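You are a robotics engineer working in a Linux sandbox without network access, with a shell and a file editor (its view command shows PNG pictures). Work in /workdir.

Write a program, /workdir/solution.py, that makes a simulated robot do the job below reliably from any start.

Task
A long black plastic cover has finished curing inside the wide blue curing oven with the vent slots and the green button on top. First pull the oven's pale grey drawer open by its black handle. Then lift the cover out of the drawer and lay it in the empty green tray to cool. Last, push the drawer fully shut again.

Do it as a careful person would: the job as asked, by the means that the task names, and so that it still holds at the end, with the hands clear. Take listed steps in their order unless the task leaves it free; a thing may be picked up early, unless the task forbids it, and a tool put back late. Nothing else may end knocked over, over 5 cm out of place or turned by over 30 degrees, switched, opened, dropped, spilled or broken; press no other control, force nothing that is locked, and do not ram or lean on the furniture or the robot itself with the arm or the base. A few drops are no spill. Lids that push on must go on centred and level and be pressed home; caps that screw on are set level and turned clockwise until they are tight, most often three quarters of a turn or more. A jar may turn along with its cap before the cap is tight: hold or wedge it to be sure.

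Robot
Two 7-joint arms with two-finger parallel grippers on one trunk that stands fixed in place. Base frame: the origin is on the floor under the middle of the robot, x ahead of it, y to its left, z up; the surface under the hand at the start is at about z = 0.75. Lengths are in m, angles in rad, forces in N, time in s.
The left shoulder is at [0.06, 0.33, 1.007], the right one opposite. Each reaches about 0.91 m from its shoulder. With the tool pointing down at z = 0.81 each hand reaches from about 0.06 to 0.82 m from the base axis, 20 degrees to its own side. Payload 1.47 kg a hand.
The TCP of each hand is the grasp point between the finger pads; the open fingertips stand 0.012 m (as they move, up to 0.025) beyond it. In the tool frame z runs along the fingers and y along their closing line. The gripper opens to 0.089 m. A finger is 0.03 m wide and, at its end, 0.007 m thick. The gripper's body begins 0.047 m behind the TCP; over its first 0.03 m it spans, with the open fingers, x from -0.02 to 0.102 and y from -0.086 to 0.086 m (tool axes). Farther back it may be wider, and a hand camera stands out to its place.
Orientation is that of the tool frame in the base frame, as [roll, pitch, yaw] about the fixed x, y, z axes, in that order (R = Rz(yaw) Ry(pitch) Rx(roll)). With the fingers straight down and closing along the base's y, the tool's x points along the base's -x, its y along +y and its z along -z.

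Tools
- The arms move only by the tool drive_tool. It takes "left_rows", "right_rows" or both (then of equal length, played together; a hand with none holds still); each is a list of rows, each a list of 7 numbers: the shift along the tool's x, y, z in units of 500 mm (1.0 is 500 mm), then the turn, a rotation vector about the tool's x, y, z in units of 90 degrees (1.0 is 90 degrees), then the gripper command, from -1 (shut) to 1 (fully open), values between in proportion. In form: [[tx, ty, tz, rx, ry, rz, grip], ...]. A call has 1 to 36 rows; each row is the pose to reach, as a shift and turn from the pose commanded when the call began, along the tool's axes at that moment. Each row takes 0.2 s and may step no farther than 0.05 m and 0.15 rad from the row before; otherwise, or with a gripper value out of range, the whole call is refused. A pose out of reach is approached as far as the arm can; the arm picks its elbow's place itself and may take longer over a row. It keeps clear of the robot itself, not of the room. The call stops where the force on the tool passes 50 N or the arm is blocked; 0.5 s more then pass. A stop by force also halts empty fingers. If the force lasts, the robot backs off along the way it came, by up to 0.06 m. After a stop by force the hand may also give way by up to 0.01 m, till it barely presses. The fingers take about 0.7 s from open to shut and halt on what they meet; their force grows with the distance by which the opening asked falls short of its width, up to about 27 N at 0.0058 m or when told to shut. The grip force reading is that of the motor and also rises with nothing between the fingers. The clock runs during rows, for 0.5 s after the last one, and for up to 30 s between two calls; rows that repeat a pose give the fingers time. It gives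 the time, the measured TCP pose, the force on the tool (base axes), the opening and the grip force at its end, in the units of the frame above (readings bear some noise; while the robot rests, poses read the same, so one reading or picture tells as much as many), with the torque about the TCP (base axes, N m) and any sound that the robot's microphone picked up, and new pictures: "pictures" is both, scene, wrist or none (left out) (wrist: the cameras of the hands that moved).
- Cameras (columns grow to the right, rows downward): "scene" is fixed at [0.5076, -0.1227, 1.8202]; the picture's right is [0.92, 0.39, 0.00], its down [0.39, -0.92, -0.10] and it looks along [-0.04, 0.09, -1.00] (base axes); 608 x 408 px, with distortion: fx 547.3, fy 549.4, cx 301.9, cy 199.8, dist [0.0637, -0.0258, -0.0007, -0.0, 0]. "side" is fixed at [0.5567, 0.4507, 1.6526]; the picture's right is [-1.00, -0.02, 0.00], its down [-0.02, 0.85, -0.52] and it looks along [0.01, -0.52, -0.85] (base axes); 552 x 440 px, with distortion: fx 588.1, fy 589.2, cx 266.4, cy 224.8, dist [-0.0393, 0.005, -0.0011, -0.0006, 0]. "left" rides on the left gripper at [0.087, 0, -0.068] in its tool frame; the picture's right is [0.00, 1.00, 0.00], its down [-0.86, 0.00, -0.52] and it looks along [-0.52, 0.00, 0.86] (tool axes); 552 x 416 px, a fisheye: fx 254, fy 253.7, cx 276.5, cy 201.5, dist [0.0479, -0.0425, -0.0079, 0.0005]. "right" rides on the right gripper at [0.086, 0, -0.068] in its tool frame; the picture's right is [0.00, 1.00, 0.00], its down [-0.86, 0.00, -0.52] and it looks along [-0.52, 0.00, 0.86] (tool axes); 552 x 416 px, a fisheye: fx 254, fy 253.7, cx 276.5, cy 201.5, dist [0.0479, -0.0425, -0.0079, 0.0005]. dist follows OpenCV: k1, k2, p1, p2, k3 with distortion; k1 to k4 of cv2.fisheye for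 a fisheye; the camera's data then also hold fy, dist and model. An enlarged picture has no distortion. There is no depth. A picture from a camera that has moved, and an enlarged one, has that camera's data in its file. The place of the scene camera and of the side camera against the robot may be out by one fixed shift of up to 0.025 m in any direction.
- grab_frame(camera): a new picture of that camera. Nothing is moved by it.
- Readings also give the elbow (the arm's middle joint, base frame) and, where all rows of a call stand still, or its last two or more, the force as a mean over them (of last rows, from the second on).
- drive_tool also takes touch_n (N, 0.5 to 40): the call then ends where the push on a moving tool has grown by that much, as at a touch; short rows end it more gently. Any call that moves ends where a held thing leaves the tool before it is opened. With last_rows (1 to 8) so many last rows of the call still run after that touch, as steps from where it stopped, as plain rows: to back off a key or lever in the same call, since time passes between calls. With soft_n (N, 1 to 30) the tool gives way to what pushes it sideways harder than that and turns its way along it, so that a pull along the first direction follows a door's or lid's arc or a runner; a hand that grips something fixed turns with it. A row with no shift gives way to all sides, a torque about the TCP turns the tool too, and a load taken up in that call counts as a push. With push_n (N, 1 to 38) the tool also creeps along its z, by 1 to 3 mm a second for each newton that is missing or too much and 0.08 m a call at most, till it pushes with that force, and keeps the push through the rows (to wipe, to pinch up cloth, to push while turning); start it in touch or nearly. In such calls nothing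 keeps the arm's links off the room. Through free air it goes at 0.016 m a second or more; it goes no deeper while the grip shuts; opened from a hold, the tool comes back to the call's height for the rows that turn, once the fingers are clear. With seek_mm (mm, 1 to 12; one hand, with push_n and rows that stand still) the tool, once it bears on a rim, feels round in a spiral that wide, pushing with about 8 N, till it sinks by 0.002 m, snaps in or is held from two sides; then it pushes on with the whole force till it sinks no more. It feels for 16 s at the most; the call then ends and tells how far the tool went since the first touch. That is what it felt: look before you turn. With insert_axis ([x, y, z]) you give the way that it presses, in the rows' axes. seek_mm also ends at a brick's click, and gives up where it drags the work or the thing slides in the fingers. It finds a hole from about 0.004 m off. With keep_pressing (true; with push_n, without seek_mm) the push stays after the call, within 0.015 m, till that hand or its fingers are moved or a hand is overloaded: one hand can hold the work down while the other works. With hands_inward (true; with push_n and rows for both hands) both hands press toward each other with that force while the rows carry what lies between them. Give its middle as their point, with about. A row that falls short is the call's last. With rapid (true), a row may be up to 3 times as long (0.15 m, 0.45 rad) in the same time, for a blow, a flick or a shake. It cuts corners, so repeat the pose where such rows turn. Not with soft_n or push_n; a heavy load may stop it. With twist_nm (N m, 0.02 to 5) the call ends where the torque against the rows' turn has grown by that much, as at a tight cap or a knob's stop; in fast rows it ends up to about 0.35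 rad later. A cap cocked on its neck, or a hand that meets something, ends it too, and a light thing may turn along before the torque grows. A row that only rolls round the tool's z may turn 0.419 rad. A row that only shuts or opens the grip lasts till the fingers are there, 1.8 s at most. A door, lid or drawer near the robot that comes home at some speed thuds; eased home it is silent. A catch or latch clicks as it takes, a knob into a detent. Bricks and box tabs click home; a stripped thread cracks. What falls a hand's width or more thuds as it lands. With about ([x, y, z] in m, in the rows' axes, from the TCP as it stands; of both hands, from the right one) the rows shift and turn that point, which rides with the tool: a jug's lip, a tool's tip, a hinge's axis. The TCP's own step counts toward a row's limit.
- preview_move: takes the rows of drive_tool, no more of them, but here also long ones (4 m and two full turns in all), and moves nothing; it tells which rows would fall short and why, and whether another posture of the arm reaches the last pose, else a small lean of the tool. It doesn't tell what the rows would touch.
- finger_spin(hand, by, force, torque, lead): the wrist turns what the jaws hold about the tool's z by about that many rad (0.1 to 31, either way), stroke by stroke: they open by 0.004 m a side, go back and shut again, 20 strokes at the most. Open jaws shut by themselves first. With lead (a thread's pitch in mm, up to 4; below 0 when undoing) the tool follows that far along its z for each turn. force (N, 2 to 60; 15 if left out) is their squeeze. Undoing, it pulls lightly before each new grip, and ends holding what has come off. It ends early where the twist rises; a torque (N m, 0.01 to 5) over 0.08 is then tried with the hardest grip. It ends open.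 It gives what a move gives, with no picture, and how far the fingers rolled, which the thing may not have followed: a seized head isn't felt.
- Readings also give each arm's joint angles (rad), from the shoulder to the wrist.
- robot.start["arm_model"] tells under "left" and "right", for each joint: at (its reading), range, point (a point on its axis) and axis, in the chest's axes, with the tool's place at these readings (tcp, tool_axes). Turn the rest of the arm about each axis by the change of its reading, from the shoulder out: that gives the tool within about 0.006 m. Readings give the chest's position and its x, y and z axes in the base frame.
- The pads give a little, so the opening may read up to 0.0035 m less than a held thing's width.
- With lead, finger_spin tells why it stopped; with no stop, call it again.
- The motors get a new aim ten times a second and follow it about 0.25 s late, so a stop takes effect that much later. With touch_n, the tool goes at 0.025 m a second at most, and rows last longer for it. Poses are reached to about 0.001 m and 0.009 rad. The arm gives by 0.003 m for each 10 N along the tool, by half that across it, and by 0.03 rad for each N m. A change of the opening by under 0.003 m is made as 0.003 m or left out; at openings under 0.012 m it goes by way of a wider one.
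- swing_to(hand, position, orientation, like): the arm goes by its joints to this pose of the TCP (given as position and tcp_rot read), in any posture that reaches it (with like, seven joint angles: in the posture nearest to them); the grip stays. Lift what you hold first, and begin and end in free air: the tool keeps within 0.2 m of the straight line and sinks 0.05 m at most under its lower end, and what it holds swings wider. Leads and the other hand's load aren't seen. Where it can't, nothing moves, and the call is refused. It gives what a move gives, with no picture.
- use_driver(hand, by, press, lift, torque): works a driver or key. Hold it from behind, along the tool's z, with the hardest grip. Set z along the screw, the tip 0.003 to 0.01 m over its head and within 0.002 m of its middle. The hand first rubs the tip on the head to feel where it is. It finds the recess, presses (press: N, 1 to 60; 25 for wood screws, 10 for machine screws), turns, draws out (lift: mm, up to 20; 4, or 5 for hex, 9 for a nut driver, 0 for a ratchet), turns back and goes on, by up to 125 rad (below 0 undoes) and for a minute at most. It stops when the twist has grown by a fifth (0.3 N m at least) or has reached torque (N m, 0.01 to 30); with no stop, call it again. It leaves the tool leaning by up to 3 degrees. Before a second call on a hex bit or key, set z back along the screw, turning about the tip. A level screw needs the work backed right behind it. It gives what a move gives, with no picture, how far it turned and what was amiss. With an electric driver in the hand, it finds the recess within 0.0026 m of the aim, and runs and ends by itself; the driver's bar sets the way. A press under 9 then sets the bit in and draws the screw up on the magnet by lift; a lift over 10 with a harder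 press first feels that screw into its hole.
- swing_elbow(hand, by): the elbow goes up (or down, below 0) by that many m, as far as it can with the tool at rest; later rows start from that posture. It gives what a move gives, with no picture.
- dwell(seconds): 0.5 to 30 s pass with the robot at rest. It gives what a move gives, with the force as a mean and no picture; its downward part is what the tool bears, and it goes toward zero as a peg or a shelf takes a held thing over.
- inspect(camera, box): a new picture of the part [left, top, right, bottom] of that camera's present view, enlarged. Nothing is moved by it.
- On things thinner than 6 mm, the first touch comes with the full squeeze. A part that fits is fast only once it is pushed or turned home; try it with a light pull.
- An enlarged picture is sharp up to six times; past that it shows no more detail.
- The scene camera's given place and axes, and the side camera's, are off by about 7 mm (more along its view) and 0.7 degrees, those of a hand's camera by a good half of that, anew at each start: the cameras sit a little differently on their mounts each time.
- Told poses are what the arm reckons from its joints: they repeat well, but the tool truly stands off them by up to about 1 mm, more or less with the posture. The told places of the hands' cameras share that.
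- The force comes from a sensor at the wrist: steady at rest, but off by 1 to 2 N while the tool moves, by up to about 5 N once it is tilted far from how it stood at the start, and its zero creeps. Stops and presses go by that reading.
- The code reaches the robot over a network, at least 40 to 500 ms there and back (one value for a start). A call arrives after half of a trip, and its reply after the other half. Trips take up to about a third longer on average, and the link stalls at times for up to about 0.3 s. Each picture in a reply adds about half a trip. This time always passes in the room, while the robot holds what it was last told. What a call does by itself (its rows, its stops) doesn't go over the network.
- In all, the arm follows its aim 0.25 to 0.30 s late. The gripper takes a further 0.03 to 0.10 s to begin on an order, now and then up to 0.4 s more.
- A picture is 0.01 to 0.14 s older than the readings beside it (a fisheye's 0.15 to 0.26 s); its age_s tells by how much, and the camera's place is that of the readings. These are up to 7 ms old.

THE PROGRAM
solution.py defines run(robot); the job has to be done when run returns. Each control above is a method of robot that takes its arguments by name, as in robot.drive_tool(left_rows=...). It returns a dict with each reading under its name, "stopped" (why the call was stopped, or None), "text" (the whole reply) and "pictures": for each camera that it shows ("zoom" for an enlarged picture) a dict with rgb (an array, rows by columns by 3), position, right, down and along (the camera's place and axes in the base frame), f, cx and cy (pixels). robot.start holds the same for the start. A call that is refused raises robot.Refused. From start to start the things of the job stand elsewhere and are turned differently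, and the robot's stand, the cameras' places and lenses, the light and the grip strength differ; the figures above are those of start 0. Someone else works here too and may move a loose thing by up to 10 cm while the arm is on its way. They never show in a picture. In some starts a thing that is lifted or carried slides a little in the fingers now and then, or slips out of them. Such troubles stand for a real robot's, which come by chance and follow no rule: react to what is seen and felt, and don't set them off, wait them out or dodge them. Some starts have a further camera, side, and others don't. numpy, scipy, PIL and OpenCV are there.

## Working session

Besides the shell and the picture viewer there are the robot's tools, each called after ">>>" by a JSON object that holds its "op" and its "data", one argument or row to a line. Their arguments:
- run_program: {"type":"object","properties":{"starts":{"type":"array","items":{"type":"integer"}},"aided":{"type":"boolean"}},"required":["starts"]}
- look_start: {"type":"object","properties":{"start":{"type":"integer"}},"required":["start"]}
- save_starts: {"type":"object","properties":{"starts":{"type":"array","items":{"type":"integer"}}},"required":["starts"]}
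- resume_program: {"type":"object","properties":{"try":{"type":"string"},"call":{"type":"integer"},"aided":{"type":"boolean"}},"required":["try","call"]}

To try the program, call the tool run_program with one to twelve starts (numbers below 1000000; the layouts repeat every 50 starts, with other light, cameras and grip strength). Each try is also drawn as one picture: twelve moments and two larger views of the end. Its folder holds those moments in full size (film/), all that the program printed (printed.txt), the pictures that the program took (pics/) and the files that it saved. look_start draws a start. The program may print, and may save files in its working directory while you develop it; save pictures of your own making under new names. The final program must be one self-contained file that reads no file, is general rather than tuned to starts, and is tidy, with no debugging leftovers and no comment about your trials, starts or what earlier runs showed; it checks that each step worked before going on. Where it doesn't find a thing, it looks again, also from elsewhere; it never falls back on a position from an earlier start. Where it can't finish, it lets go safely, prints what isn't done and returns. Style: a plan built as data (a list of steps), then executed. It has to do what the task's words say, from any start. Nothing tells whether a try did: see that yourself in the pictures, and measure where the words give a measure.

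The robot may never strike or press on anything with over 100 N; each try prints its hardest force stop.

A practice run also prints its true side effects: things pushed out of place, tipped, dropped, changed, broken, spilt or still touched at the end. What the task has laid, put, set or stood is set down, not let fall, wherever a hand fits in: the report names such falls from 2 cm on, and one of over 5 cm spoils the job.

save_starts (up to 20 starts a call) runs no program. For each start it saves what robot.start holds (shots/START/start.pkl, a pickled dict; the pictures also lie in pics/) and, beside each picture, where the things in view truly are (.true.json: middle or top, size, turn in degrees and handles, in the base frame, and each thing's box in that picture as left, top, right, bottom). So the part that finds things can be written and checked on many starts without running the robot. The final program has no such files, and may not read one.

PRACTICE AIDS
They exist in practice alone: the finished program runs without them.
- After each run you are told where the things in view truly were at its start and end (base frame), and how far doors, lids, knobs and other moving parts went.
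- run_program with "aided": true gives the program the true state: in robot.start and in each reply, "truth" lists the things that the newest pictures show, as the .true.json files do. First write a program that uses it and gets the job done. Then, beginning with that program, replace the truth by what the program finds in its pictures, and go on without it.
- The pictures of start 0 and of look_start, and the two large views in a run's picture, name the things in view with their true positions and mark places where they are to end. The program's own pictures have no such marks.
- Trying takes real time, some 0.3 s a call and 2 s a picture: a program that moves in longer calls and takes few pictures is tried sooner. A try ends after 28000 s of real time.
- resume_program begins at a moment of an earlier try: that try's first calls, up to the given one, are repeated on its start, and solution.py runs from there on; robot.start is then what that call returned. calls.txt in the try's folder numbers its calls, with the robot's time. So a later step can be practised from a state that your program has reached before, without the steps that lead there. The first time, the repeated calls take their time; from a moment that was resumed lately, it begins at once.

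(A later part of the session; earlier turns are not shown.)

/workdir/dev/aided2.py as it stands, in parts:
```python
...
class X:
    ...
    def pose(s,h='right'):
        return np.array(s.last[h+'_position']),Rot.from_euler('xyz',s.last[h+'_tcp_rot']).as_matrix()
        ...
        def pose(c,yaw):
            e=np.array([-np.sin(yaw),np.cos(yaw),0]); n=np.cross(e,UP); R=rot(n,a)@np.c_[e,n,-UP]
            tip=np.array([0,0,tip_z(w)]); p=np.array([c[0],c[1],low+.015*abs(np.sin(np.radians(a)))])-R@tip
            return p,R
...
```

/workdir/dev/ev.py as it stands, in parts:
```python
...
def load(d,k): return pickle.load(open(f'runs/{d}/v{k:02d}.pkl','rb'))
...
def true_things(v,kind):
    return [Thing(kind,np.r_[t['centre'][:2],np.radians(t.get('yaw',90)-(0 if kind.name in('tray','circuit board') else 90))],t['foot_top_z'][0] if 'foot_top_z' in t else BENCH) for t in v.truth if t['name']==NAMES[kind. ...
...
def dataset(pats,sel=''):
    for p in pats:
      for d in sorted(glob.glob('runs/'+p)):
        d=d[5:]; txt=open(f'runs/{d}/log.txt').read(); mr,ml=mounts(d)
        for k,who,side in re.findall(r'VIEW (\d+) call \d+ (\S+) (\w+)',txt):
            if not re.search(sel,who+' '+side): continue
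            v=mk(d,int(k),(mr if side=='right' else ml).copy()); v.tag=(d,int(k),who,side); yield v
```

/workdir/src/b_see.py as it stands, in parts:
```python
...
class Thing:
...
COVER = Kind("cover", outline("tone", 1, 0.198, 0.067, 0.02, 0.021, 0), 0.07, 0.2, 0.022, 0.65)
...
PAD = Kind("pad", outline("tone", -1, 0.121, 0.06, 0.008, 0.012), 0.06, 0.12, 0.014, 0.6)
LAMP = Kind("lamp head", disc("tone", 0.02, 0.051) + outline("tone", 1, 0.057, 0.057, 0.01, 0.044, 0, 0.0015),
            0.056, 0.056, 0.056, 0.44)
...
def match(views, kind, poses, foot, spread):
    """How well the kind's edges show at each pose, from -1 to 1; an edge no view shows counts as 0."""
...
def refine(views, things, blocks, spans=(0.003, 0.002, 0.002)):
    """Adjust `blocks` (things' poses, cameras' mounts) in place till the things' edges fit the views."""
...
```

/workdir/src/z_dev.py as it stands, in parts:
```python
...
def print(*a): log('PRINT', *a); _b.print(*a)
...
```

```bash
cd /workdir; export OMP_NUM_THREADS=1; cat > dev/t2.py <<'EOF'
exec(open('dev/ev.py').read())
rng=np.random.default_rng(0)
R={};Wr={}
def fit(v,kind,pose,foot): return sum(match([v],kind,pose[None],foot,x)[0] for x in (.0015,.004))/2
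for v in dataset(['014_*','015_*'],'(take/look_from|shift)/view right'):
    for kind in (LAMP,PAD,COVER):
        for t in true_things(v,kind):
            if np.hypot(*(t.pose[:2]-v.tool[0][:2]))>.06: continue
            for rep in range(3):
                f=Thing(kind,t.pose+rng.normal(0,1,3)*(.0015,.0015,.025),t.foot)
                refine([v],[f],[f.pose]); e=(f.pose-t.pose)*(1e3,1e3,57.3)
                R.setdefault(kind.name,[]).append(np.r_[abs(e),fit(v,kind,f.pose,t.foot)])
                a=rng.uniform(0,7); f=Thing(kind,t.pose+np.r_[np.array([np.cos(a),np.sin(a)])*rng.uniform(.006,.03),rng.normal()*.1],t.foot)
                refine([v],[f],[f.pose]); e=(f.pose-t.pose)*(1e3,1e3,57.3)
                if np.hypot(*e[:2])>5: Wr.setdefault(kind.name,[]).append(fit(v,kind,f.pose,t.foot))
for k,r in R.items(): print(k,len(r),np.percentile(r,[0,3,50,90,100],axis=0).T.round(2).tolist(),'wrong',np.percentile(Wr[k],[50,90,97,100]))
EOF
time python3 dev/t2.py
```

```text
cover 39 [[0.02, 0.03, 0.53, 2.05, 2.84], [0.01, 0.03, 0.8, 1.75, 2.46], [0.01, 0.04, 0.42, 0.73, 0.92], [0.92, 0.92, 0.99, 1.0, 1.0]] wrong [0.255 0.465 0.603 0.678]
pad 108 [[0.1, 0.11, 0.53, 1.61, 5.18], [0.0, 0.02, 0.52, 1.92, 3.24], [0.0, 0.01, 0.22, 0.69, 3.55], [0.58, 0.62, 0.81, 0.87, 0.94]] wrong [0.222 0.427 0.63  0.736]
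lamp head 264 [[0.0, 0.03, 0.41, 1.77, 4.58], [0.01, 0.04, 0.52, 1.43, 3.98], [0.0, 0.02, 0.34, 0.96, 10.3], [0.24, 0.38, 0.61, 0.74, 0.77]] wrong [0.04  0.275 0.354 0.449]
real	0m12.476s
user	0m12.350s
sys	0m0.108s
```

```bash
cd /workdir; python3 - <<'EOF'
import cv2,glob,numpy as np
ims=[]
for p in sorted(glob.glob('runs/015_*/map.png')):
    im=cv2.imread(p); cv2.putText(im,p[9:16],(5,20),0,.7,(0,0,255),2); ims.append(cv2.resize(im,None,fx=.72,fy=.72))
cv2.imwrite('dev/a.png',np.vstack([np.hstack(ims[:4]),np.hstack(ims[4:8])]))
EOF
grep -h ROUTE runs/015_*/log.txt | sed -E 's/array|np.float32|ROUTE//g; s/ +/ /g' | awk 'NR%2==0' | cut -c1-110 | head -24
```

```text
 pad [ 0.6973 0.0979 -0.0072] (([ 0.3629, -0.2823]), ([ 0.5301, -0.0922]), (0.071))
 lamp head [ 0.6608 -0.1782 -0.1808] (([ 0.6629, -0.2343]), ([ 0.6618, -0.2062]), (0.13499999))
 lamp head [ 0.6523 -0.1032 0.1337] (([ 0.4589, -0.2343]), ([ 0.5556, -0.1688]), (0.04))
 lamp head [ 0.6629 -0.2342 -0.2047] (([ 0.6622, -0.1784]), ([ 0.6626, -0.2063]), (0.015))
 pad [0.7026 0. 0.0001] (([ 0.3655, -0.3794]), ([ 0.534 , -0.1897]), (0.071))
 lamp head [ 0.6685 -0.2748 -0.1846] (([ 0.3895, -0.4994]), ([ 0.3895, -0.2748]), (0.04))
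 lamp head [ 0.6579 -0.1992 0.1553] (([ 0.4615, -0.3314]), ([ 0.5597, -0.2653]), (0.04))
 lamp head [ 0.4641 -0.3304 0.1732] (([ 0.6605, -0.2 ]), ([ 0.5623, -0.2652]), (0.04))
 lamp head [ 0.3939 -0.4951 -0.2396] (([ 0.6689, -0.2758]), ([ 0.3939, -0.2758]), (0.04))
 pad [ 0.3669 -0.3785 -0.0041] (([0.7072, 0.0005]), ([ 0.5371, -0.189 ]), (0.13499999))
 pad [ 0.6571 0.1009 -0.0014] (([ 0.3759, -0.2732]), ([ 0.5165, -0.0861]), (0.071))
 lamp head [ 0.6117 -0.0998 0.1396] (([ 0.4779, -0.0452]), ([ 0.5448, -0.0725]), (0.044999998))
 pad [ 0.3765 -0.2735 -0.0004] (([0.6601, 0.1009]), ([ 0.5183, -0.0863]), (0.071))
 pad [ 0.7346 0.0001 -0.004 ] (([ 0.4374, -0.3739]), ([ 0.586 , -0.1869]), (0.13499999))
 lamp head [ 0.6993 -0.2751 -0.1781] (([ 0.4374, -0.4939]), ([ 0.4374, -0.2751]), (0.04))
 lamp head [ 0.69 -0.2013 0.1342] (([ 0.5394, -0.3319]), ([ 0.6147, -0.2666]), (0.04))
 lamp head [ 0.4383 -0.4926 -0.1711] (([ 0.6993, -0.2751]), ([ 0.4383, -0.2751]), (0.071))
 pad [ 0.7192 0.0012 -0.0002] (([ 0.439 , -0.3723]), ([0.439 , 0.0012]), (0.049000002))
 lamp head [ 0.674 -0.1985 0.1536] (([ 0.535 , -0.1443]), ([ 0.535 , -0.1985]), (0.04))
 pad [ 0.6897 0.0486 -0.0035] (([ 0.3702, -0.3246]), ([ 0.53 , -0.138]), (0.071))
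 pad [ 0.6914 0.0495 -0.0027] (([ 0.3702, -0.3246]), ([ 0.5308, -0.1376]), (0.071))
 lamp head [ 0.655 -0.2267 -0.194 ] (([ 0.6642, -0.2826]), ([ 0.6596, -0.2547]), (0.015))
 lamp head [ 0.6457 -0.1509 0.1091] (([ 0.4602, -0.2826]), ([ 0.553 , -0.2168]), (0.04))
 lamp head [ 0.6622 -0.2801 -0.4166] (([ 0.6564, -0.227 ]), ([ 0.6593, -0.2536]), (0.071))
```

View /workdir/dev/a.png

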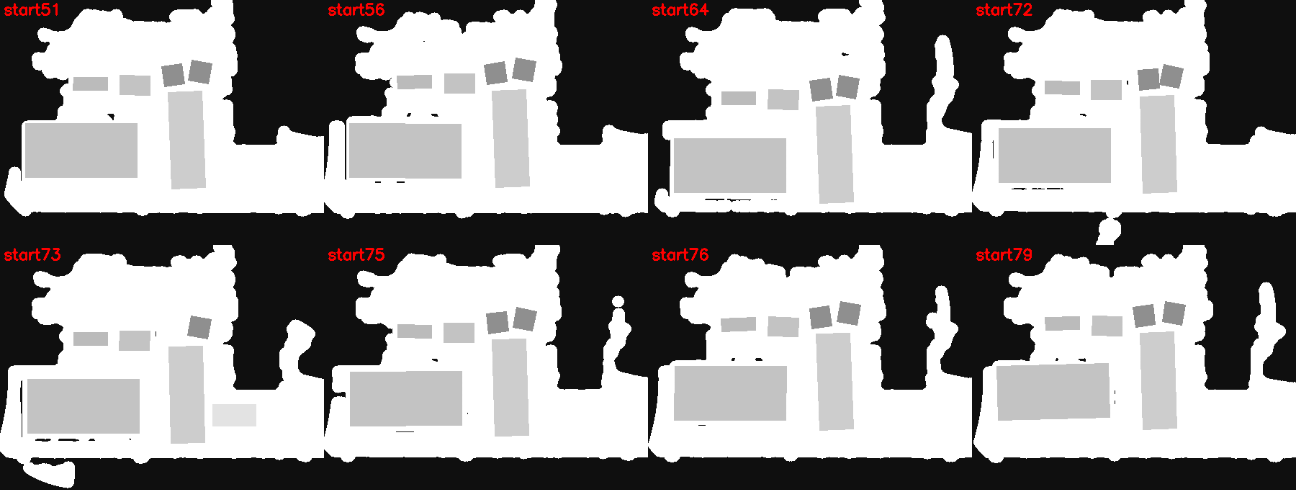

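```bash
cd /workdir; grep -h "heard" runs/01[45]_*/log.txt | cut -c1-110; grep -h "open_drawer/feel" runs/015_*/log.txt | cut -c1-100; python3 - <<'EOF'
import pickle
L=pickle.load(open('runs/015_start51/v21.pkl','rb')); print(list(L))
EOF
grep -h "measure_drawer" runs/015_*/log.txt | cut -d' ' -f5-7 | tr '\n' ' '; grep -h -E "SEARCH survey" runs/015_*/log.txt | sed -E 's/SEARCH survey(\/find_[a-z]+)? //; s/ [0-9.]+s$//' | sort | cut -c1-70 | paste - - | column -t -s$'\t' | head -30
```

```text
  51 100.0 shut_drawer/feel [0.8157, -0.1211, 0.8358] F [-0.8, 0.5, -0.1] w 0.0  ['heard: click']
  51 105.9 shut_drawer/feel [0.7618, -0.1175, 0.837] F [-0.2, -0.3, 1.1] w 0.0  ['heard: click']
  102 195.0 shut_drawer/feel [0.7679, -0.0219, 0.8368] F [-0.1, -0.2, -0.2] w 0.0 stopped in row 36 (right han
  103 196.5 shut_drawer/feel [0.8145, -0.0222, 0.836] F [0.5, -0.1, -0.4] w 0.0  ['heard: click']
  102 207.0 shut_drawer/feel [0.8172, -0.119, 0.8358] F [-0.4, 0.1, 0.6] w 0.0  ['heard: click']
  88 175.0 shut_drawer/feel [0.8172, -0.0191, 0.8372] F [-3.2, -1.3, 1.5] w 0.0 stopped in row 3 (right hand):
  102 184.4 shut_drawer/feel [0.8646, -0.1199, 0.8371] F [-0.8, -0.2, 0.5] w 0.0  ['heard: click']
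  114 192.8 shut_drawer/feel [0.8172, -0.0708, 0.8373] F [-1.6, 0.1, 1.2] w 0.0 stopped in row 36 (right hand)
  121 214.0 shut_drawer/feel [0.8172, -0.0702, 0.8365] F [-0.3, -0.1, 0.7] w 0.0 stopped in row 4 (right hand)
  115 204.4 shut_drawer/feel [0.7669, -0.0696, 0.8364] F [-1.2, -0.6, 0.6] w 0.0 stopped in row 36 (right hand
  71 131.2 open_drawer/feel [0.7956, -0.0227, 0.8121] F [0.1, -0.1, -0.2] w 0.0277  
  73 141.2 open_drawer/feel [0.6252, -0.0224, 0.8122] F [1.5, -1.7, -0.6] w 0.0119 stopped in row 36
  70 140.9 open_drawer/feel [0.798, -0.1191, 0.8125] F [-0.2, 0.4, 0.3] w 0.0275  
  72 151.1 open_drawer/feel [0.6271, -0.1187, 0.812] F [2.2, -0.8, 0.1] w 0.012 stopped in row 36 (r
  55 107.0 open_drawer/feel [0.7967, -0.0182, 0.8124] F [-0.5, -0.4, 0.3] w 0.0276  
  57 117.0 open_drawer/feel [0.6267, -0.0182, 0.8125] F [-0.1, -1.9, 0.5] w 0.0121 stopped in row 36
  70 125.7 open_drawer/feel [0.8462, -0.1189, 0.811] F [0.1, -0.2, 0.5] w 0.0275  
  72 135.1 open_drawer/feel [0.6768, -0.1191, 0.8121] F [3.9, 0.1, 0.4] w 0.0115 stopped in row 36 (
  54 101.8 open_drawer/feel [0.848, -0.118, 0.8121] F [-0.6, 0.9, 0.0] w 0.0278  
  56 110.8 open_drawer/feel [0.6795, -0.1179, 0.8119] F [-0.6, -2.8, 0.0] w 0.0115  
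  82 132.8 open_drawer/feel [0.7965, -0.0706, 0.8119] F [0.5, 0.6, 0.6] w 0.0275  
  84 141.2 open_drawer/feel [0.6459, -0.0708, 0.8119] F [0.8, -3.0, 0.4] w 0.0119  
  88 151.2 open_drawer/feel [0.7962, -0.0704, 0.8125] F [0.0, 0.0, 0.3] w 0.0275  
  90 160.6 open_drawer/feel [0.6265, -0.0704, 0.8121] F [2.6, -1.9, 0.5] w 0.0115  
  82 141.8 open_drawer/feel [0.746, -0.0697, 0.8121] F [-0.1, -0.8, 0.2] w 0.0275  
  84 150.1 open_drawer/feel [0.5965, -0.0697, 0.8125] F [-0.1, -3.1, 0.7] w 0.0121  
['stopped', 'text', 'time_s', 'left_position', 'left_tcp_rot', 'left_ft_force', 'left_mean force', 'left_moment', 'left_width', 'left_gripper_force', 'left_joint angles', 'left_elbow', 'right_position', 'right_tcp_rot', 'right_ft_force', 'right_mean force', 'right_moment', 'right_width', 'right_gripper_force', 'right_joint angles', 'right_elbow', "right joints allow a turn about the tool's z of", 'chest position', 'chest axes', 'truth', 'pictures', 'taken']
[(0.64, 6)] 0.0s [(0.73, 2)] 0.0s [(0.52, 5)] 0.0s [(0.71, 3)] 0.0s [(0.56, 2)] 0.0s [(0.72, 2)] 0.0s [(0.61, 5)] 0.0s [(0.71, 2)] 0.0s [(0.49, 5)] 0.0s [(0.46, 5)] 0.0s [(0.49, 5)] 0.0s [(0.49, 5)] 0.0s [(0.47, 5)] 0.0s [(0.68, 1)] 0.0s [(0.72, 2)] 0.0s [(0.58, 3)] 0.0s [(0.71, 2)] 0.0s [(0.66, 1)] 0.0s [(0.72, 0)] 0.0s bash: column: command not found
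```

```bash
cd /workdir && cat build.sh && wc -l src/* && cat src/a_base.py src/b_see.py
```

```text
#!/bin/bash
cd /workdir; cat src/a_base.py src/b_see.py src/c_plan.py src/d_act.py > solution.py
[ "$1" = dev ] && cat src/z_dev.py >> solution.py
python3 -m py_compile solution.py && rm -rf __pycache__; wc -l solution.py
   70 src/a_base.py
  306 src/b_see.py
  164 src/c_plan.py
  497 src/d_act.py
   54 src/z_dev.py
 1091 total
"""Open the curing oven's drawer, lay the cover in the green tray, shut the drawer."""
import functools
import itertools
from dataclasses import dataclass, replace

import cv2
import numpy as np
from scipy.ndimage import map_coordinates
from scipy.spatial.transform import Rotation

X, Y, Z = np.eye(3)
BENCH = 0.75
FULL_OPENING = 0.0887


class Trouble(Exception):
    """A step did not work and cannot be retried any further."""


# ---------------------------------------------------------------- geometry

def unit(v):
    return v / (np.linalg.norm(v, axis=-1, keepdims=True) + 1e-12)


def turn(axis, degrees):
    return Rotation.from_rotvec(np.radians(degrees) * np.asarray(axis, float)).as_matrix()


def aim(fingers, across):
    """Tool axes with z along `fingers` and x as near to `across` as can be."""
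    z = unit(np.asarray(fingers, float))
    x = unit(across - z * (across @ z))
    return np.c_[x, np.cross(z, x), z]


def placed(points, pose):
    """Points of a thing's own frame in the base frame; pose is (x, y, yaw), or many of them."""
    pose = np.asarray(pose, float)[..., None, :]
    c, s = np.cos(pose[..., 2]), np.sin(pose[..., 2])
    x = c * points[:, 0] - s * points[:, 1] + pose[..., 0]
    y = s * points[:, 0] + c * points[:, 1] + pose[..., 1]
    return np.stack([x, y, np.broadcast_to(points[:, 2], x.shape)], -1)


def box_edges(low, high, step=0.006):
    """Points along the twelve edges of a box."""
    ticks = [np.linspace(a, b, max(2, int(np.ceil((b - a) / step)) + 1)) for a, b in zip(low, high)]
    points = np.stack(np.meshgrid(*ticks, indexing="ij"), -1).reshape(-1, 3)
    return points[(np.isclose(points, low) | np.isclose(points, high)).sum(1) >= 2]


def tip_reach(opening):
    """How far the fingertips stand beyond the TCP at this opening."""
    return np.sqrt(0.055 ** 2 - (opening / 2 - 0.0089) ** 2) - 0.030


def gripper_boxes(opening):
    """Boxes round the two fingers, and round the rest of the gripper, in tool axes."""
    tip, half, link = tip_reach(opening), opening / 2, 0.053 + 0.39 * opening
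    fingers = [((-0.015, half, tip - 0.013), (0.015, half + 0.007, tip)),
               ((-0.016, half, tip - 0.045), (0.016, half + 0.0135, tip - 0.013))]
    body = [((-0.017, half, tip - 0.058), (0.017, half + 0.02, tip - 0.04)),
            ((-0.017, half, tip - 0.07), (0.017, (link + half + 0.02) / 2, tip - 0.055)),
            ((-0.008, half, tip - 0.09), (0.008, link, tip - 0.068)),
            ((-0.028, 0, -0.1), (0.028, 0.054, -0.044)),
            ((-0.039, 0, -0.2), (0.039, 0.054, -0.1)),
            ((-0.06, 0, -0.135), (0, 0.018, -0.083)),
            ((0.065, 0, -0.105), (0.11, 0.016, -0.048))]
    return [[box_edges(*box) * (1, side, 1) for box in part for side in (1, -1)] for part in (fingers, body)]


# ---------------------------------------------------------------- what the things look like

@dataclass
class Edge:
    """Points of an edge, the way it runs, the way `cue` rises across it, and whence it is seen."""
    cue: str
    points: np.ndarray
    along: np.ndarray
    rising: np.ndarray
    facing: np.ndarray


def straight(cue, start, end, count, rising, facing=Z):
    points = np.linspace(start, end, count)
    return Edge(cue, points, *(np.tile(v, (count, 1)) for v in (unit(points[-1] - points[0]), rising, facing)))


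def outline(cue, sign, length, width, corner, top, foot=None, taper=0.0):
    """The sides of a rounded rectangle that is long in y; `sign` is 1 where the cue is higher outside.

    With `foot` it is the silhouette: the top of the far sides and the foot, set in by `taper`, of the near ones.
    """
    edges = []
    for out, run, depth, span in ((X, Y, width, length), (Y, X, length, width)):
        reach = span / 2 - corner
        for n in (out, -out):
            for z, inset, facing in ([(top, 0, Z)] if foot is None else [(top, 0, -n), (foot, taper, n)]):
                middle = n * (depth / 2 - inset) + z * Z
                edges.append(straight(cue, middle - reach * run, middle + reach * run,
                                      int(reach / 0.008) + 3, sign * n, facing))
    return edges


def disc(cue, radius, z):
    """The four quarters of a circle inside which the cue is higher."""
    edges = []
    for angles in np.linspace(0, 2 * np.pi, 16, endpoint=False).reshape(4, 4):
        out = np.c_[np.cos(angles), np.sin(angles), 0 * angles]
        edges.append(Edge(cue, radius * out + z * Z, np.cross(Z, out), -out, np.tile(Z, (4, 1))))
    return edges


@dataclass
class Kind:
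    """A kind of thing: its edges in its own frame (z from its foot) and its size."""
    name: str
    edges: list
    width: float = 0.0
    length: float = 0.0
    height: float = 0.0
    score: float = 0.5


@dataclass(eq=False)
class Thing:
    kind: Kind
    pose: np.ndarray
    foot: float = BENCH

    def point(self, x=0.0, y=0.0, z=0.0):
        return placed(np.array([[x, y, z + self.foot]]), self.pose)[0]

    @property
    def axes(self):
        return turn(Z, np.degrees(self.pose[2]))

    def local(self, points):
        return (points - self.point()) @ self.axes

    def corners(self, margin=0.0):
        half = np.array([self.kind.width / 2 + margin, self.kind.length / 2 + margin, 0])
        return placed(half * [(1, 1, 0), (1, -1, 0), (-1, -1, 0), (-1, 1, 0)] + self.foot * Z, self.pose)

    def solid(self):
        x, y = self.kind.width / 2, self.kind.length / 2
        return self, (-x, -y), (x, y), self.kind.height


# The oven's frame lies on the bench under the middle of the shut handle, x into the oven.
HANDLE_Z, HANDLE_BAR, TRAVEL = 0.052, 0.0116, 0.17
PLATE_FRONT, PLATE_BACK, PLATE_HALF, PLATE_FOOT, PLATE_TOP = 0.035, 0.045, 0.178, 0.008, 0.086
OVEN_FRONT, OVEN_BACK, OVEN_HALF, OVEN_TOP = 0.047, 0.27, 0.184, 0.125
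PAN_BACK, PAN_HALF, PAN_FLOOR, PAN_LIP = 0.227, 0.167, 0.019, 0.030
TRAY_FLOOR = 0.004

HOUSING_EDGES = (
    [straight("tone", (OVEN_FRONT, -0.08, z), (OVEN_FRONT, 0.08, z), 10, s * Z, -X) for z, s in ((0.095, 1), (0.114, -1))]
    + [straight("tone", (OVEN_FRONT, s * 0.094, 0.1), (OVEN_FRONT, s * 0.094, 0.109), 4, -s * Y, -X) for s in (-1, 1)]
    + [straight("blue", (0.07, s * OVEN_HALF, OVEN_TOP), (0.2, s * OVEN_HALF, OVEN_TOP), 8, -s * Y, -s * Y) for s in (-1, 1)])
PLATE_EDGES = (
    [straight("tone", (PLATE_FRONT, -0.16, PLATE_FOOT), (PLATE_FRONT, 0.16, PLATE_FOOT), 16, Z, -X),
     straight("tone", (PLATE_BACK, -0.16, PLATE_TOP), (PLATE_BACK, 0.16, PLATE_TOP), 16, -X)]
    + [straight("tone", (PLATE_FRONT, s * PLATE_HALF, 0.018), (PLATE_FRONT, s * PLATE_HALF, 0.076), 7, -s * Y, -X) for s in (-1, 1)])

OVEN = Kind("oven", HOUSING_EDGES + PLATE_EDGES, score=0.4)
DRAWER = Kind("drawer", PLATE_EDGES)
COVER = Kind("cover", outline("tone", 1, 0.198, 0.067, 0.02, 0.021, 0), 0.07, 0.2, 0.022, 0.65)
TRAY = Kind("tray", outline("green", -1, 0.312, 0.152, 0.015, 0.03, 0), 0.15, 0.31, 0.03, 0.35)
PAD = Kind("pad", outline("tone", -1, 0.121, 0.06, 0.008, 0.012), 0.06, 0.12, 0.014, 0.6)
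LAMP = Kind("lamp head", disc("tone", 0.02, 0.051) + outline("tone", 1, 0.057, 0.057, 0.01, 0.044, 0, 0.0015),
            0.056, 0.056, 0.056, 0.44)
SPONGE = Kind("sponge", outline("green", -1, 0.089, 0.059, 0.01, 0.031, 0.024), 0.06, 0.09, 0.031)
BOARD = Kind("circuit board", outline("green", -1, 0.269, 0.096, 0.03, 0.005), 0.096, 0.27, 0.025, 0.3)
BRUSH = Kind("brush", outline("warm", -1, 0.098, 0.038, 0.012, 0.034, 0.018), 0.038, 0.097, 0.034)


# ---------------------------------------------------------------- seeing

class View:
    """One picture of a hand's camera. `mount` is that camera's shared error of place and axes."""

    def __init__(self, reply, side, mount):
        picture = reply["pictures"][side]
        self.mount = mount
        self.told = (np.array(picture["position"], float), np.c_[picture["right"], picture["down"], picture["along"]])
        self.focal = np.array([picture["f"], picture["fy"]])
        self.centre = np.array([picture["cx"], picture["cy"]])
        self.lens = np.array(picture["dist"][:4])
        rgb = cv2.GaussianBlur(picture["rgb"].astype(np.float32), (0, 0), 0.8)
        grey = rgb.mean(2)
        plain = rgb[(np.ptp(rgb, axis=2) < 0.25 * grey) & (grey > 20) & (grey < 230)]
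        red, green, blue = np.moveaxis(np.log(rgb * (plain.mean() / plain.mean(0)) + 12), 2, 0)
        self.cues = {"tone": np.log(grey + 12), "green": 2 * (green - np.maximum(red, blue)),
                     "blue": 1.5 * (blue - red), "warm": 1.5 * (red - blue)}
        self.tool = np.array(reply[side + "_position"]), Rotation.from_euler("xyz", reply[side + "_tcp_rot"]).as_matrix()
        self.free = np.ones(grey.shape, np.uint8)
        fingers, body = gripper_boxes(max(reply[side + "_width"], 0))
        for box in fingers + body[:8]:
            self.hide(box @ self.tool[1].T + self.tool[0])

    def hide(self, points):
        """Disregard the part of the picture that a solid with these corners fills."""
        pixels, ahead = self.project(points)
        if ahead.sum() > 2:
            hull = cv2.convexHull(pixels[ahead].astype(np.int32))
            cv2.fillConvexPoly(self.free, hull, 0)
            cv2.polylines(self.free, [hull], True, 0, 24)

    @property
    def eye(self):
        return self.told[0] + self.told[1] @ self.mount[:3]

    def project(self, points):
        """Pixels of points of the base frame, and whether they lie within the lens's field."""
        local = (points - self.eye) @ (self.told[1] @ Rotation.from_rotvec(self.mount[3:]).as_matrix())
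        radius = np.hypot(local[..., 0], local[..., 1]) + 1e-9
        angle = np.arctan2(radius, local[..., 2])
        bent = np.minimum(angle, 1.3)
        bent = bent * np.polyval([*self.lens[::-1], 1], bent * bent)
        return local[..., :2] * (bent / radius)[..., None] * self.focal + self.centre, angle < 1.3

    def shows(self, pixels):
        column, row = np.moveaxis(np.rint(pixels).astype(int), -1, 0)
        rows, columns = self.free.shape
        inside = (column > 2) & (column < columns - 3) & (row > 2) & (row < rows - 3)
        inside &= np.hypot(column - self.centre[0], row - self.centre[1]) < 1.04 * self.focal[0]
        return inside & (self.free[row.clip(0, rows - 1), column.clip(0, columns - 1)] > 0)

    def sample(self, cue, pixels):
        return map_coordinates(self.cues[cue], [pixels[..., 1], pixels[..., 0]], order=1, mode="nearest")

    def faces(self, points, facing):
        return ((self.eye - points) * facing).sum(-1) > 0


def match(views, kind, poses, foot, spread):
    """How well the kind's edges show at each pose, from -1 to 1; an edge no view shows counts as 0."""
    turns = poses * (0, 0, 1)
    total, weight = np.zeros(len(poses)), np.zeros(len(poses))
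    for edge in kind.edges:
        points = placed(edge.points + foot * Z, poses)
        rising, facing = placed(edge.rising, turns), placed(edge.facing, turns)
        rise, seen, due = 0.0, 0.0, 0.0
        for view in views:
            high, low = (view.project(points + s * spread * rising)[0] for s in (1, -1))
            faces = view.faces(points, facing)
            good = faces & view.shows(high) & view.shows(low)
            rise += (np.tanh((view.sample(edge.cue, high) - view.sample(edge.cue, low)) / 0.35) * good).sum(1)
            seen += good.sum(1)
            due += faces.mean(1) / len(views)
        total += due * rise / np.maximum(seen, 0.6 * len(edge.points))
        weight += due
    return total / weight


def search(views, kind, middle, reach, yaws, foot=BENCH, step=0.008, count=1):
    """Up to `count` things of this kind within `reach` (x, y) of `middle` (x, y, yaw), best first."""
    ticks = [np.arange(-r, r + step / 2, step) for r in reach]
    shifts = np.array([(x, y, 0) for x in ticks[0] for y in ticks[1]])
    centres = placed(shifts, middle) * (1, 1, 0)
    poses = np.vstack([centres + (0, 0, middle[2] + yaw) for yaw in np.radians(yaws)])
    scores = np.concatenate([match(views, kind, part, foot, 0.8 * step) for part in np.array_split(poses, len(poses) // 4000 + 1)])
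    nudges = np.array(list(itertools.product(np.linspace(-1, 1, 7), repeat=3))) * (step, step, 0.1)
    found = []
    for _ in range(count + 3):
        pose = poses[scores.argmax()]
        for size in (1, 0.4):
            near = pose + size * nudges
            fine = sum(match(views, kind, near, foot, spread) for spread in (0.0015, 0.004)) / 2
            pose = near[fine.argmax()]
        found.append((fine.max(), pose))
        scores[np.hypot(*(poses - poses[scores.argmax()])[:, :2].T) < 0.02] = -1
    things = []
    for score, pose in sorted(found, key=lambda entry: -entry[0]):
        if score > kind.score and all(np.hypot(*(pose - thing.pose)[:2]) > 0.8 * kind.width for thing in things):
            things.append(Thing(kind, pose, foot))
    return things[:count]


def edge_pixels(view, thing, span):
    """Where the thing's edges really lie in a view: model points, pixels, normals and pixels per metre."""
    parts = []
    steps = np.linspace(-1, 1, 41)
    for edge in thing.kind.edges:
        own = edge.points + thing.foot * Z
        points = placed(own, thing.pose)
        along, rising, facing = (v @ thing.axes.T for v in (edge.along, edge.rising, edge.facing))
        pixels = view.project(points)[0]
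        normal = unit(view.project(points + 1e-3 * along)[0] - pixels)[:, ::-1] * (1, -1)
        normal *= np.sign(((view.project(points + 1e-3 * rising)[0] - pixels) * normal).sum(1))[:, None]
        scale = view.focal[0] / np.linalg.norm(points - view.eye, axis=1)
        line = pixels[:, None] + (np.maximum(2, span * scale)[:, None] * steps)[..., None] * normal[:, None]
        high, low = (view.sample(edge.cue, line + s * normal[:, None]) for s in (0.7, -0.7))
        slope = np.exp(high / 2) - np.exp(low / 2) if edge.cue == "tone" else high - low
        peak = (slope * np.exp(-0.5 * steps ** 2)).argmax(1)
        at = np.arange(len(peak)), peak
        good = (peak > 0) & (peak < len(steps) - 1) & ((high - low)[at] > 0.06)
        good &= view.shows(line[at]) & view.faces(points, facing)
        parts.append([own[good], line[at][good], normal[good], scale[good]])
    return [np.concatenate(column) for column in zip(*parts)]


def refine(views, things, blocks, spans=(0.003, 0.002, 0.002)):
    """Adjust `blocks` (things' poses, cameras' mounts) in place till the things' edges fit the views."""
    stiffness = np.concatenate([(20, 20, 2) if len(b) == 3 else (150, 150, 150, 100, 100, 100) for b in blocks])
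    prior = np.concatenate([b if len(b) == 3 else np.zeros(6) for b in blocks])
    for span in spans:
        seen = [(view, thing, *edge_pixels(view, thing, span)) for view in views for thing in things]

        def misses():
            return np.concatenate([((view.project(placed(own, thing.pose))[0] - pixels) * normal).sum(1) / scale * 1e3
                                   for view, thing, own, pixels, normal, scale in seen])

        miss, slopes = misses(), []
        for block in blocks:
            for i in range(len(block)):
                block[i] += 1e-5
                slopes.append((misses() - miss) / 1e-5)
                block[i] -= 1e-5
        slopes, change = np.array(slopes).T, np.zeros(len(prior))
        offset = np.concatenate(blocks) - prior
        for softness in (400 * span, 300 * span, 300 * span):
            weighted = slopes.T / (1 + ((miss + slopes @ change) / softness) ** 2)
            change = -np.linalg.solve(weighted @ slopes + np.diag(stiffness ** 2), weighted @ miss + stiffness ** 2 * offset)
        for block, part in zip(blocks, np.split(change, np.cumsum([len(b) for b in blocks])[:-1])):
            block += part


class BenchMap:
    """A grid over the bench that tells where it is bare and how high things stand on it."""
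    CELL, UNKNOWN = 0.002, 0.12

    def __init__(self, views, things, oven):
        self.origin = oven.point()[:2] - (0.62, 0.5)
        cells = np.moveaxis(np.indices((340, 450)), 0, -1) * self.CELL + self.origin
        points = np.dstack([cells, np.full(cells.shape[:2], BENCH)])
        busy, weight = 1.6e-3, 1e-3
        for view in views:
            pixels = view.project(points)[0]
            off = np.linalg.norm(cells - view.eye[:2], axis=2)
            seen = view.shows(pixels) & (off < 0.3)
            tone, green, warm = (cv2.medianBlur(view.sample(cue, pixels), 5) for cue in ("tone", "green", "warm"))
            tone = cv2.morphologyEx(tone, cv2.MORPH_OPEN, np.ones((3, 3)))
            rough = cv2.morphologyEx(tone, cv2.MORPH_GRADIENT, np.ones((5, 5)))
            unlike = np.max([rough / 0.42, green / 0.25, abs(warm) / 0.35, (np.median(tone[seen]) - tone) / 0.75], 0)
            trust = seen * np.exp(-(off / 0.13) ** 2)
            busy, weight = busy + unlike.clip(0, 1.6) * trust, weight + trust
        _, labels, stats, _ = cv2.connectedComponentsWithStats((busy > weight).astype(np.uint8))
        bare = ((labels == 0) | (stats[labels, cv2.CC_STAT_AREA] < 20)).astype(np.uint8)
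        for thing in things:
            self.paint(bare, thing.corners(0.014), 1)
        bare = cv2.morphologyEx(bare, cv2.MORPH_OPEN, cv2.getStructuringElement(cv2.MORPH_ELLIPSE, (17, 17)))
        _, labels, stats, _ = cv2.connectedComponentsWithStats(bare)
        self.unknown = labels != 1 + stats[1:, cv2.CC_STAT_AREA].argmax()

    def index(self, points):
        return np.rint((points[..., :2] - self.origin) / self.CELL).astype(int).clip(0, (339, 449))

    def paint(self, grid, corners, value):
        cv2.fillConvexPoly(grid, self.index(corners)[:, ::-1].astype(np.int32), value)

    def heights(self, things):
        grid = np.zeros(self.unknown.shape, np.float32)
        for thing in sorted(things, key=lambda t: t.kind.height):
            self.paint(grid, thing.corners(), thing.kind.height)
        return np.maximum(grid, np.float32(self.UNKNOWN) * self.unknown)

    def under(self, grid, thing, margins):
        """For each cell, the grid's highest value under the thing if it stood there, with margins (x, y)."""
        half = np.array([thing.kind.width / 2 + margins[0], thing.kind.length / 2 + margins[1]])
        size = int(np.hypot(*half) / self.CELL) + 1
        offsets = np.moveaxis(np.indices((2 * size + 1,) * 2) - size, 0, -1) * self.CELL
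        kernel = (abs(offsets @ thing.axes[:2, :2]) <= half).all(-1)
        return cv2.dilate(grid, kernel.astype(np.uint8), borderValue=self.UNKNOWN)
```

```bash
cd /workdir && cat src/c_plan.py
```

```text
# ---------------------------------------------------------------- planning grips and ways

SHOULDER = np.array([0.06, -0.33, 1.007])
ARM_LENGTH = 0.645
DOWN = np.c_[Y, X, -Z]


def stretch(position, axes):
    """How far the right arm's wrist joint is from its shoulder in this tool pose."""
    wrist = position - 0.247 * axes[:, 2] - SHOULDER
    along = wrist @ axes[:, 2]
    return np.hypot(along, np.linalg.norm(wrist - along * axes[:, 2]) - 0.076)


def within_reach(position, axes):
    """The position, drawn level toward the shoulder as far as the arm needs."""
    while stretch(position, axes) > ARM_LENGTH - 0.008:
        position = position + 0.004 * unit((SHOULDER - position) * (1, 1, 0))
    return position


def clearance(points, solids):
    """Least distance from the points to solids (frame, low corner, high corner, top); below 0 inside one."""
    least = 1.0
    for frame, low, high, top in solids:
        local = frame.local(points)
        gap = np.c_[np.maximum(low - local[:, :2], local[:, :2] - high), local[:, 2] - top]
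        least = min(least, (np.linalg.norm(gap.clip(0), axis=1) + gap.max(1).clip(None, 0)).min())
    return least


@functools.lru_cache(None)
def gripper_points(opening):
    return [np.vstack(part) for part in gripper_boxes(opening)]


def gripper_room(position, axes, opening, solids):
    """Clearance of the gripper; the fingers, which only nudge, are allowed nearer than its body."""
    fingers, body = (part @ axes.T + position for part in gripper_points(round(opening, 3)))
    return min(clearance(fingers, solids) + 0.006, clearance(body, solids))


@dataclass
class Grip:
    """Fingers closing along a thing's x on something `width` wide at `spot`, their tips `depth` over its foot.

    The hand leans about the closing line by `lean` and about the thing's length by `cant` (degrees).
    """
    spot: tuple
    width: float
    opening: float
    depth: float
    lean: float = 0.0
    cant: float = 0.0

    def at(self, thing):
        """The TCP's position and axes for this grip on the thing."""
        canted = turn(Y, -self.cant)
        axes = canted @ turn(X, self.lean) @ DOWN
        lowest = (-0.015 * np.clip(self.lean / 15, -1, 1), 0, tip_reach(self.width))
        position = np.array([*self.spot, 0.015]) - axes @ lowest
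        tips = np.array([(x, y * (w / 2 + 0.007), tip_reach(w))
                         for x in (-0.015, 0.015) for y in (-1, 1) for w in (self.opening, self.width)])
        position += canted[:, 2] * (self.depth - (tips @ axes.T + position)[:, 2].min()) / canted[2, 2]
        return thing.point(*position), thing.axes @ axes

    def level(self):
        """The same hold once the thing has lined up with the pads and lies flat."""
        return replace(self, cant=0.0, opening=self.width)


def pinches():
    """Ways to take the cover by one of its long walls, each with a cost."""
    for side, lean, cant, shift in itertools.product((-1, 1), range(-20, 56, 5), np.arange(-15, 23, 2.5), (-0.02, 0, 0.02)):
        pries = cant * side > 0
        yield ((cant / 10) ** 2 * (2.5 if pries else 1) + (lean / 35) ** 2 + (shift / 0.04) ** 2,
               Grip((side * 0.034, shift), 0.003, 0.022, 0.005, lean, cant))


def straddles(kind):
    """Ways to take a thing across its width, each with a cost."""
    gaps = (0.003, 0.006, 0.009)
    shifts = (0, -0.015, -0.03) if kind.length > 0.1 else (0,)
    for lean, near, far, shift in itertools.product(range(0, 51, 5), gaps, gaps, shifts):
        yield ((lean / 30) ** 2 + (0.003 / near) ** 2 + (0.003 / far) ** 2 + (shift / 0.02) ** 2,
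               Grip(((far - near) / 2, shift), kind.width, kind.width + near + far, max(0.002, kind.height - 0.032), lean))


def best_grip(options, thing, goal, solids):
    """The cheapest grip that is clear of the solids and in reach both at the thing and at its goal."""
    ranked = []
    for cost, grip in options:
        position, axes = grip.at(thing)
        reach = max(stretch(position, axes), stretch(position + 0.04 * Z, axes) - 0.003)
        if reach < ARM_LENGTH - 0.002:
            reach = max(reach, stretch(*grip.level().at(goal)))
            ranked.append((cost + (max(0, reach - 0.625) / 0.015) ** 2, grip, position, axes))
    best, least = None, np.inf
    for cost, grip, position, axes in sorted(ranked, key=lambda entry: entry[0]):
        if cost > least:
            break
        room = gripper_room(position, axes, grip.opening, solids)
        cost += (max(0, 0.016 - room) / 0.006) ** 2
        if room > 0.005 and cost < least:
            best, least = grip, cost
    return best


def way_out(cover, grip, oven, solids, rise):
    """A hand pose, just over the drawer's floor, from which the held cover can go straight up."""
    position, axes = grip.at(cover)
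    level_position, level_axes = grip.level().at(cover)
    shell = box_edges((-0.035, -0.09, 0), (0.035, 0.09, cover.kind.height), 0.02)
    held = (placed(shell + cover.foot * Z, cover.pose) - level_position) @ level_axes
    askew = np.degrees(oven.pose[2] - cover.pose[2])
    options = []
    for shift, straighten, cant in itertools.product(np.arange(-0.09, 0.041, 0.005), (0, 0.5, 1), {grip.cant, 0.0}):
        turned = turn(Z, straighten * askew) @ replace(grip, cant=cant).at(cover)[1]
        low = position + shift * oven.axes[:, 0] + 0.02 * Z
        room = min(clearance(held @ turned.T + low, solids), gripper_room(low, turned, grip.width, solids))
        over = max(stretch(low, turned), stretch(low + rise * Z, turned)) - ARM_LENGTH + 0.005
        options.append((-min(room, 0.025) + 2 * max(over, 0) + 0.03 * abs(shift) + 2e-5 * straighten * abs(askew), low, turned))
    return min(options, key=lambda option: option[0])[1:]


def free_travel(oven, thing):
    """How far the drawer can come out before its front or its handle meets the thing."""
    corners = oven.local(thing.corners())
    rim = np.concatenate([np.linspace(a, b, 30) for a, b in zip(corners, np.roll(corners, 1, 0))])
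    fronts = [(PLATE_HALF, PLATE_FRONT)] + [(0.066, -HANDLE_BAR / 2)] * (thing.kind.height > 0.04)
    return min(front - rim[abs(rim[:, 1]) < half + 0.005, 0].max(initial=-1) for half, front in fronts) - 0.004


def routes(start, ends):
    """Straight and right-angled routes from one point to each of many: routes by ends by 3 points."""
    start = np.broadcast_to(start, ends.shape)
    bends = [(start + ends) / 2, np.c_[ends[:, 0], start[:, 1]], np.c_[start[:, 0], ends[:, 1]]]
    return np.array([np.stack([start, bend, ends], 1) for bend in bends])


def best_route(bench, thing, others, ends, extra=0.0):
    """The end, bend and lift that take the thing lowest and shortest over whatever lies between."""
    tops = bench.under(bench.heights(others), thing, (0.008, 0.006))
    paths = routes(thing.pose[:2], ends)
    steps = np.linspace(0, 1, 40)[:, None, None, None, None]
    cells = bench.index(paths[:, :, :2] * (1 - steps) + paths[:, :, 1:] * steps)
    lifts = tops[cells[..., 0], cells[..., 1]].max((0, 3)) + 0.015
    costs = np.linalg.norm(np.diff(paths, axis=2), axis=3).sum(2) + 5 * lifts + extra
    best = np.unravel_index(costs.argmin(), costs.shape)
    return paths[best][2], paths[best][1], lifts[best]


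def parking_places(bench, thing, others, oven):
    """Bare places for the thing and the fingers, clear of the drawer, and a cost for the cramped ones."""
    taken = bench.heights(others)
    for depth, half in ((TRAVEL - PLATE_FRONT, PLATE_HALF), (TRAVEL + 0.09, 0.08)):
        bench.paint(taken, placed(np.array([(x, y, 0) for x, y in ((-depth, -half), (-depth, half), (0.1, half), (0.1, -half))]),
                                  oven.pose), bench.UNKNOWN)
    fits = bench.under(taken, thing, (0.024, 0.006)) == 0
    spare = cv2.distanceTransform(fits.astype(np.uint8), cv2.DIST_L2, 3)[::3, ::3] * bench.CELL
    cells = np.argwhere(spare > 0)
    return cells * 3 * bench.CELL + bench.origin, 25 * (0.016 - spare[spare > 0]).clip(0)
```

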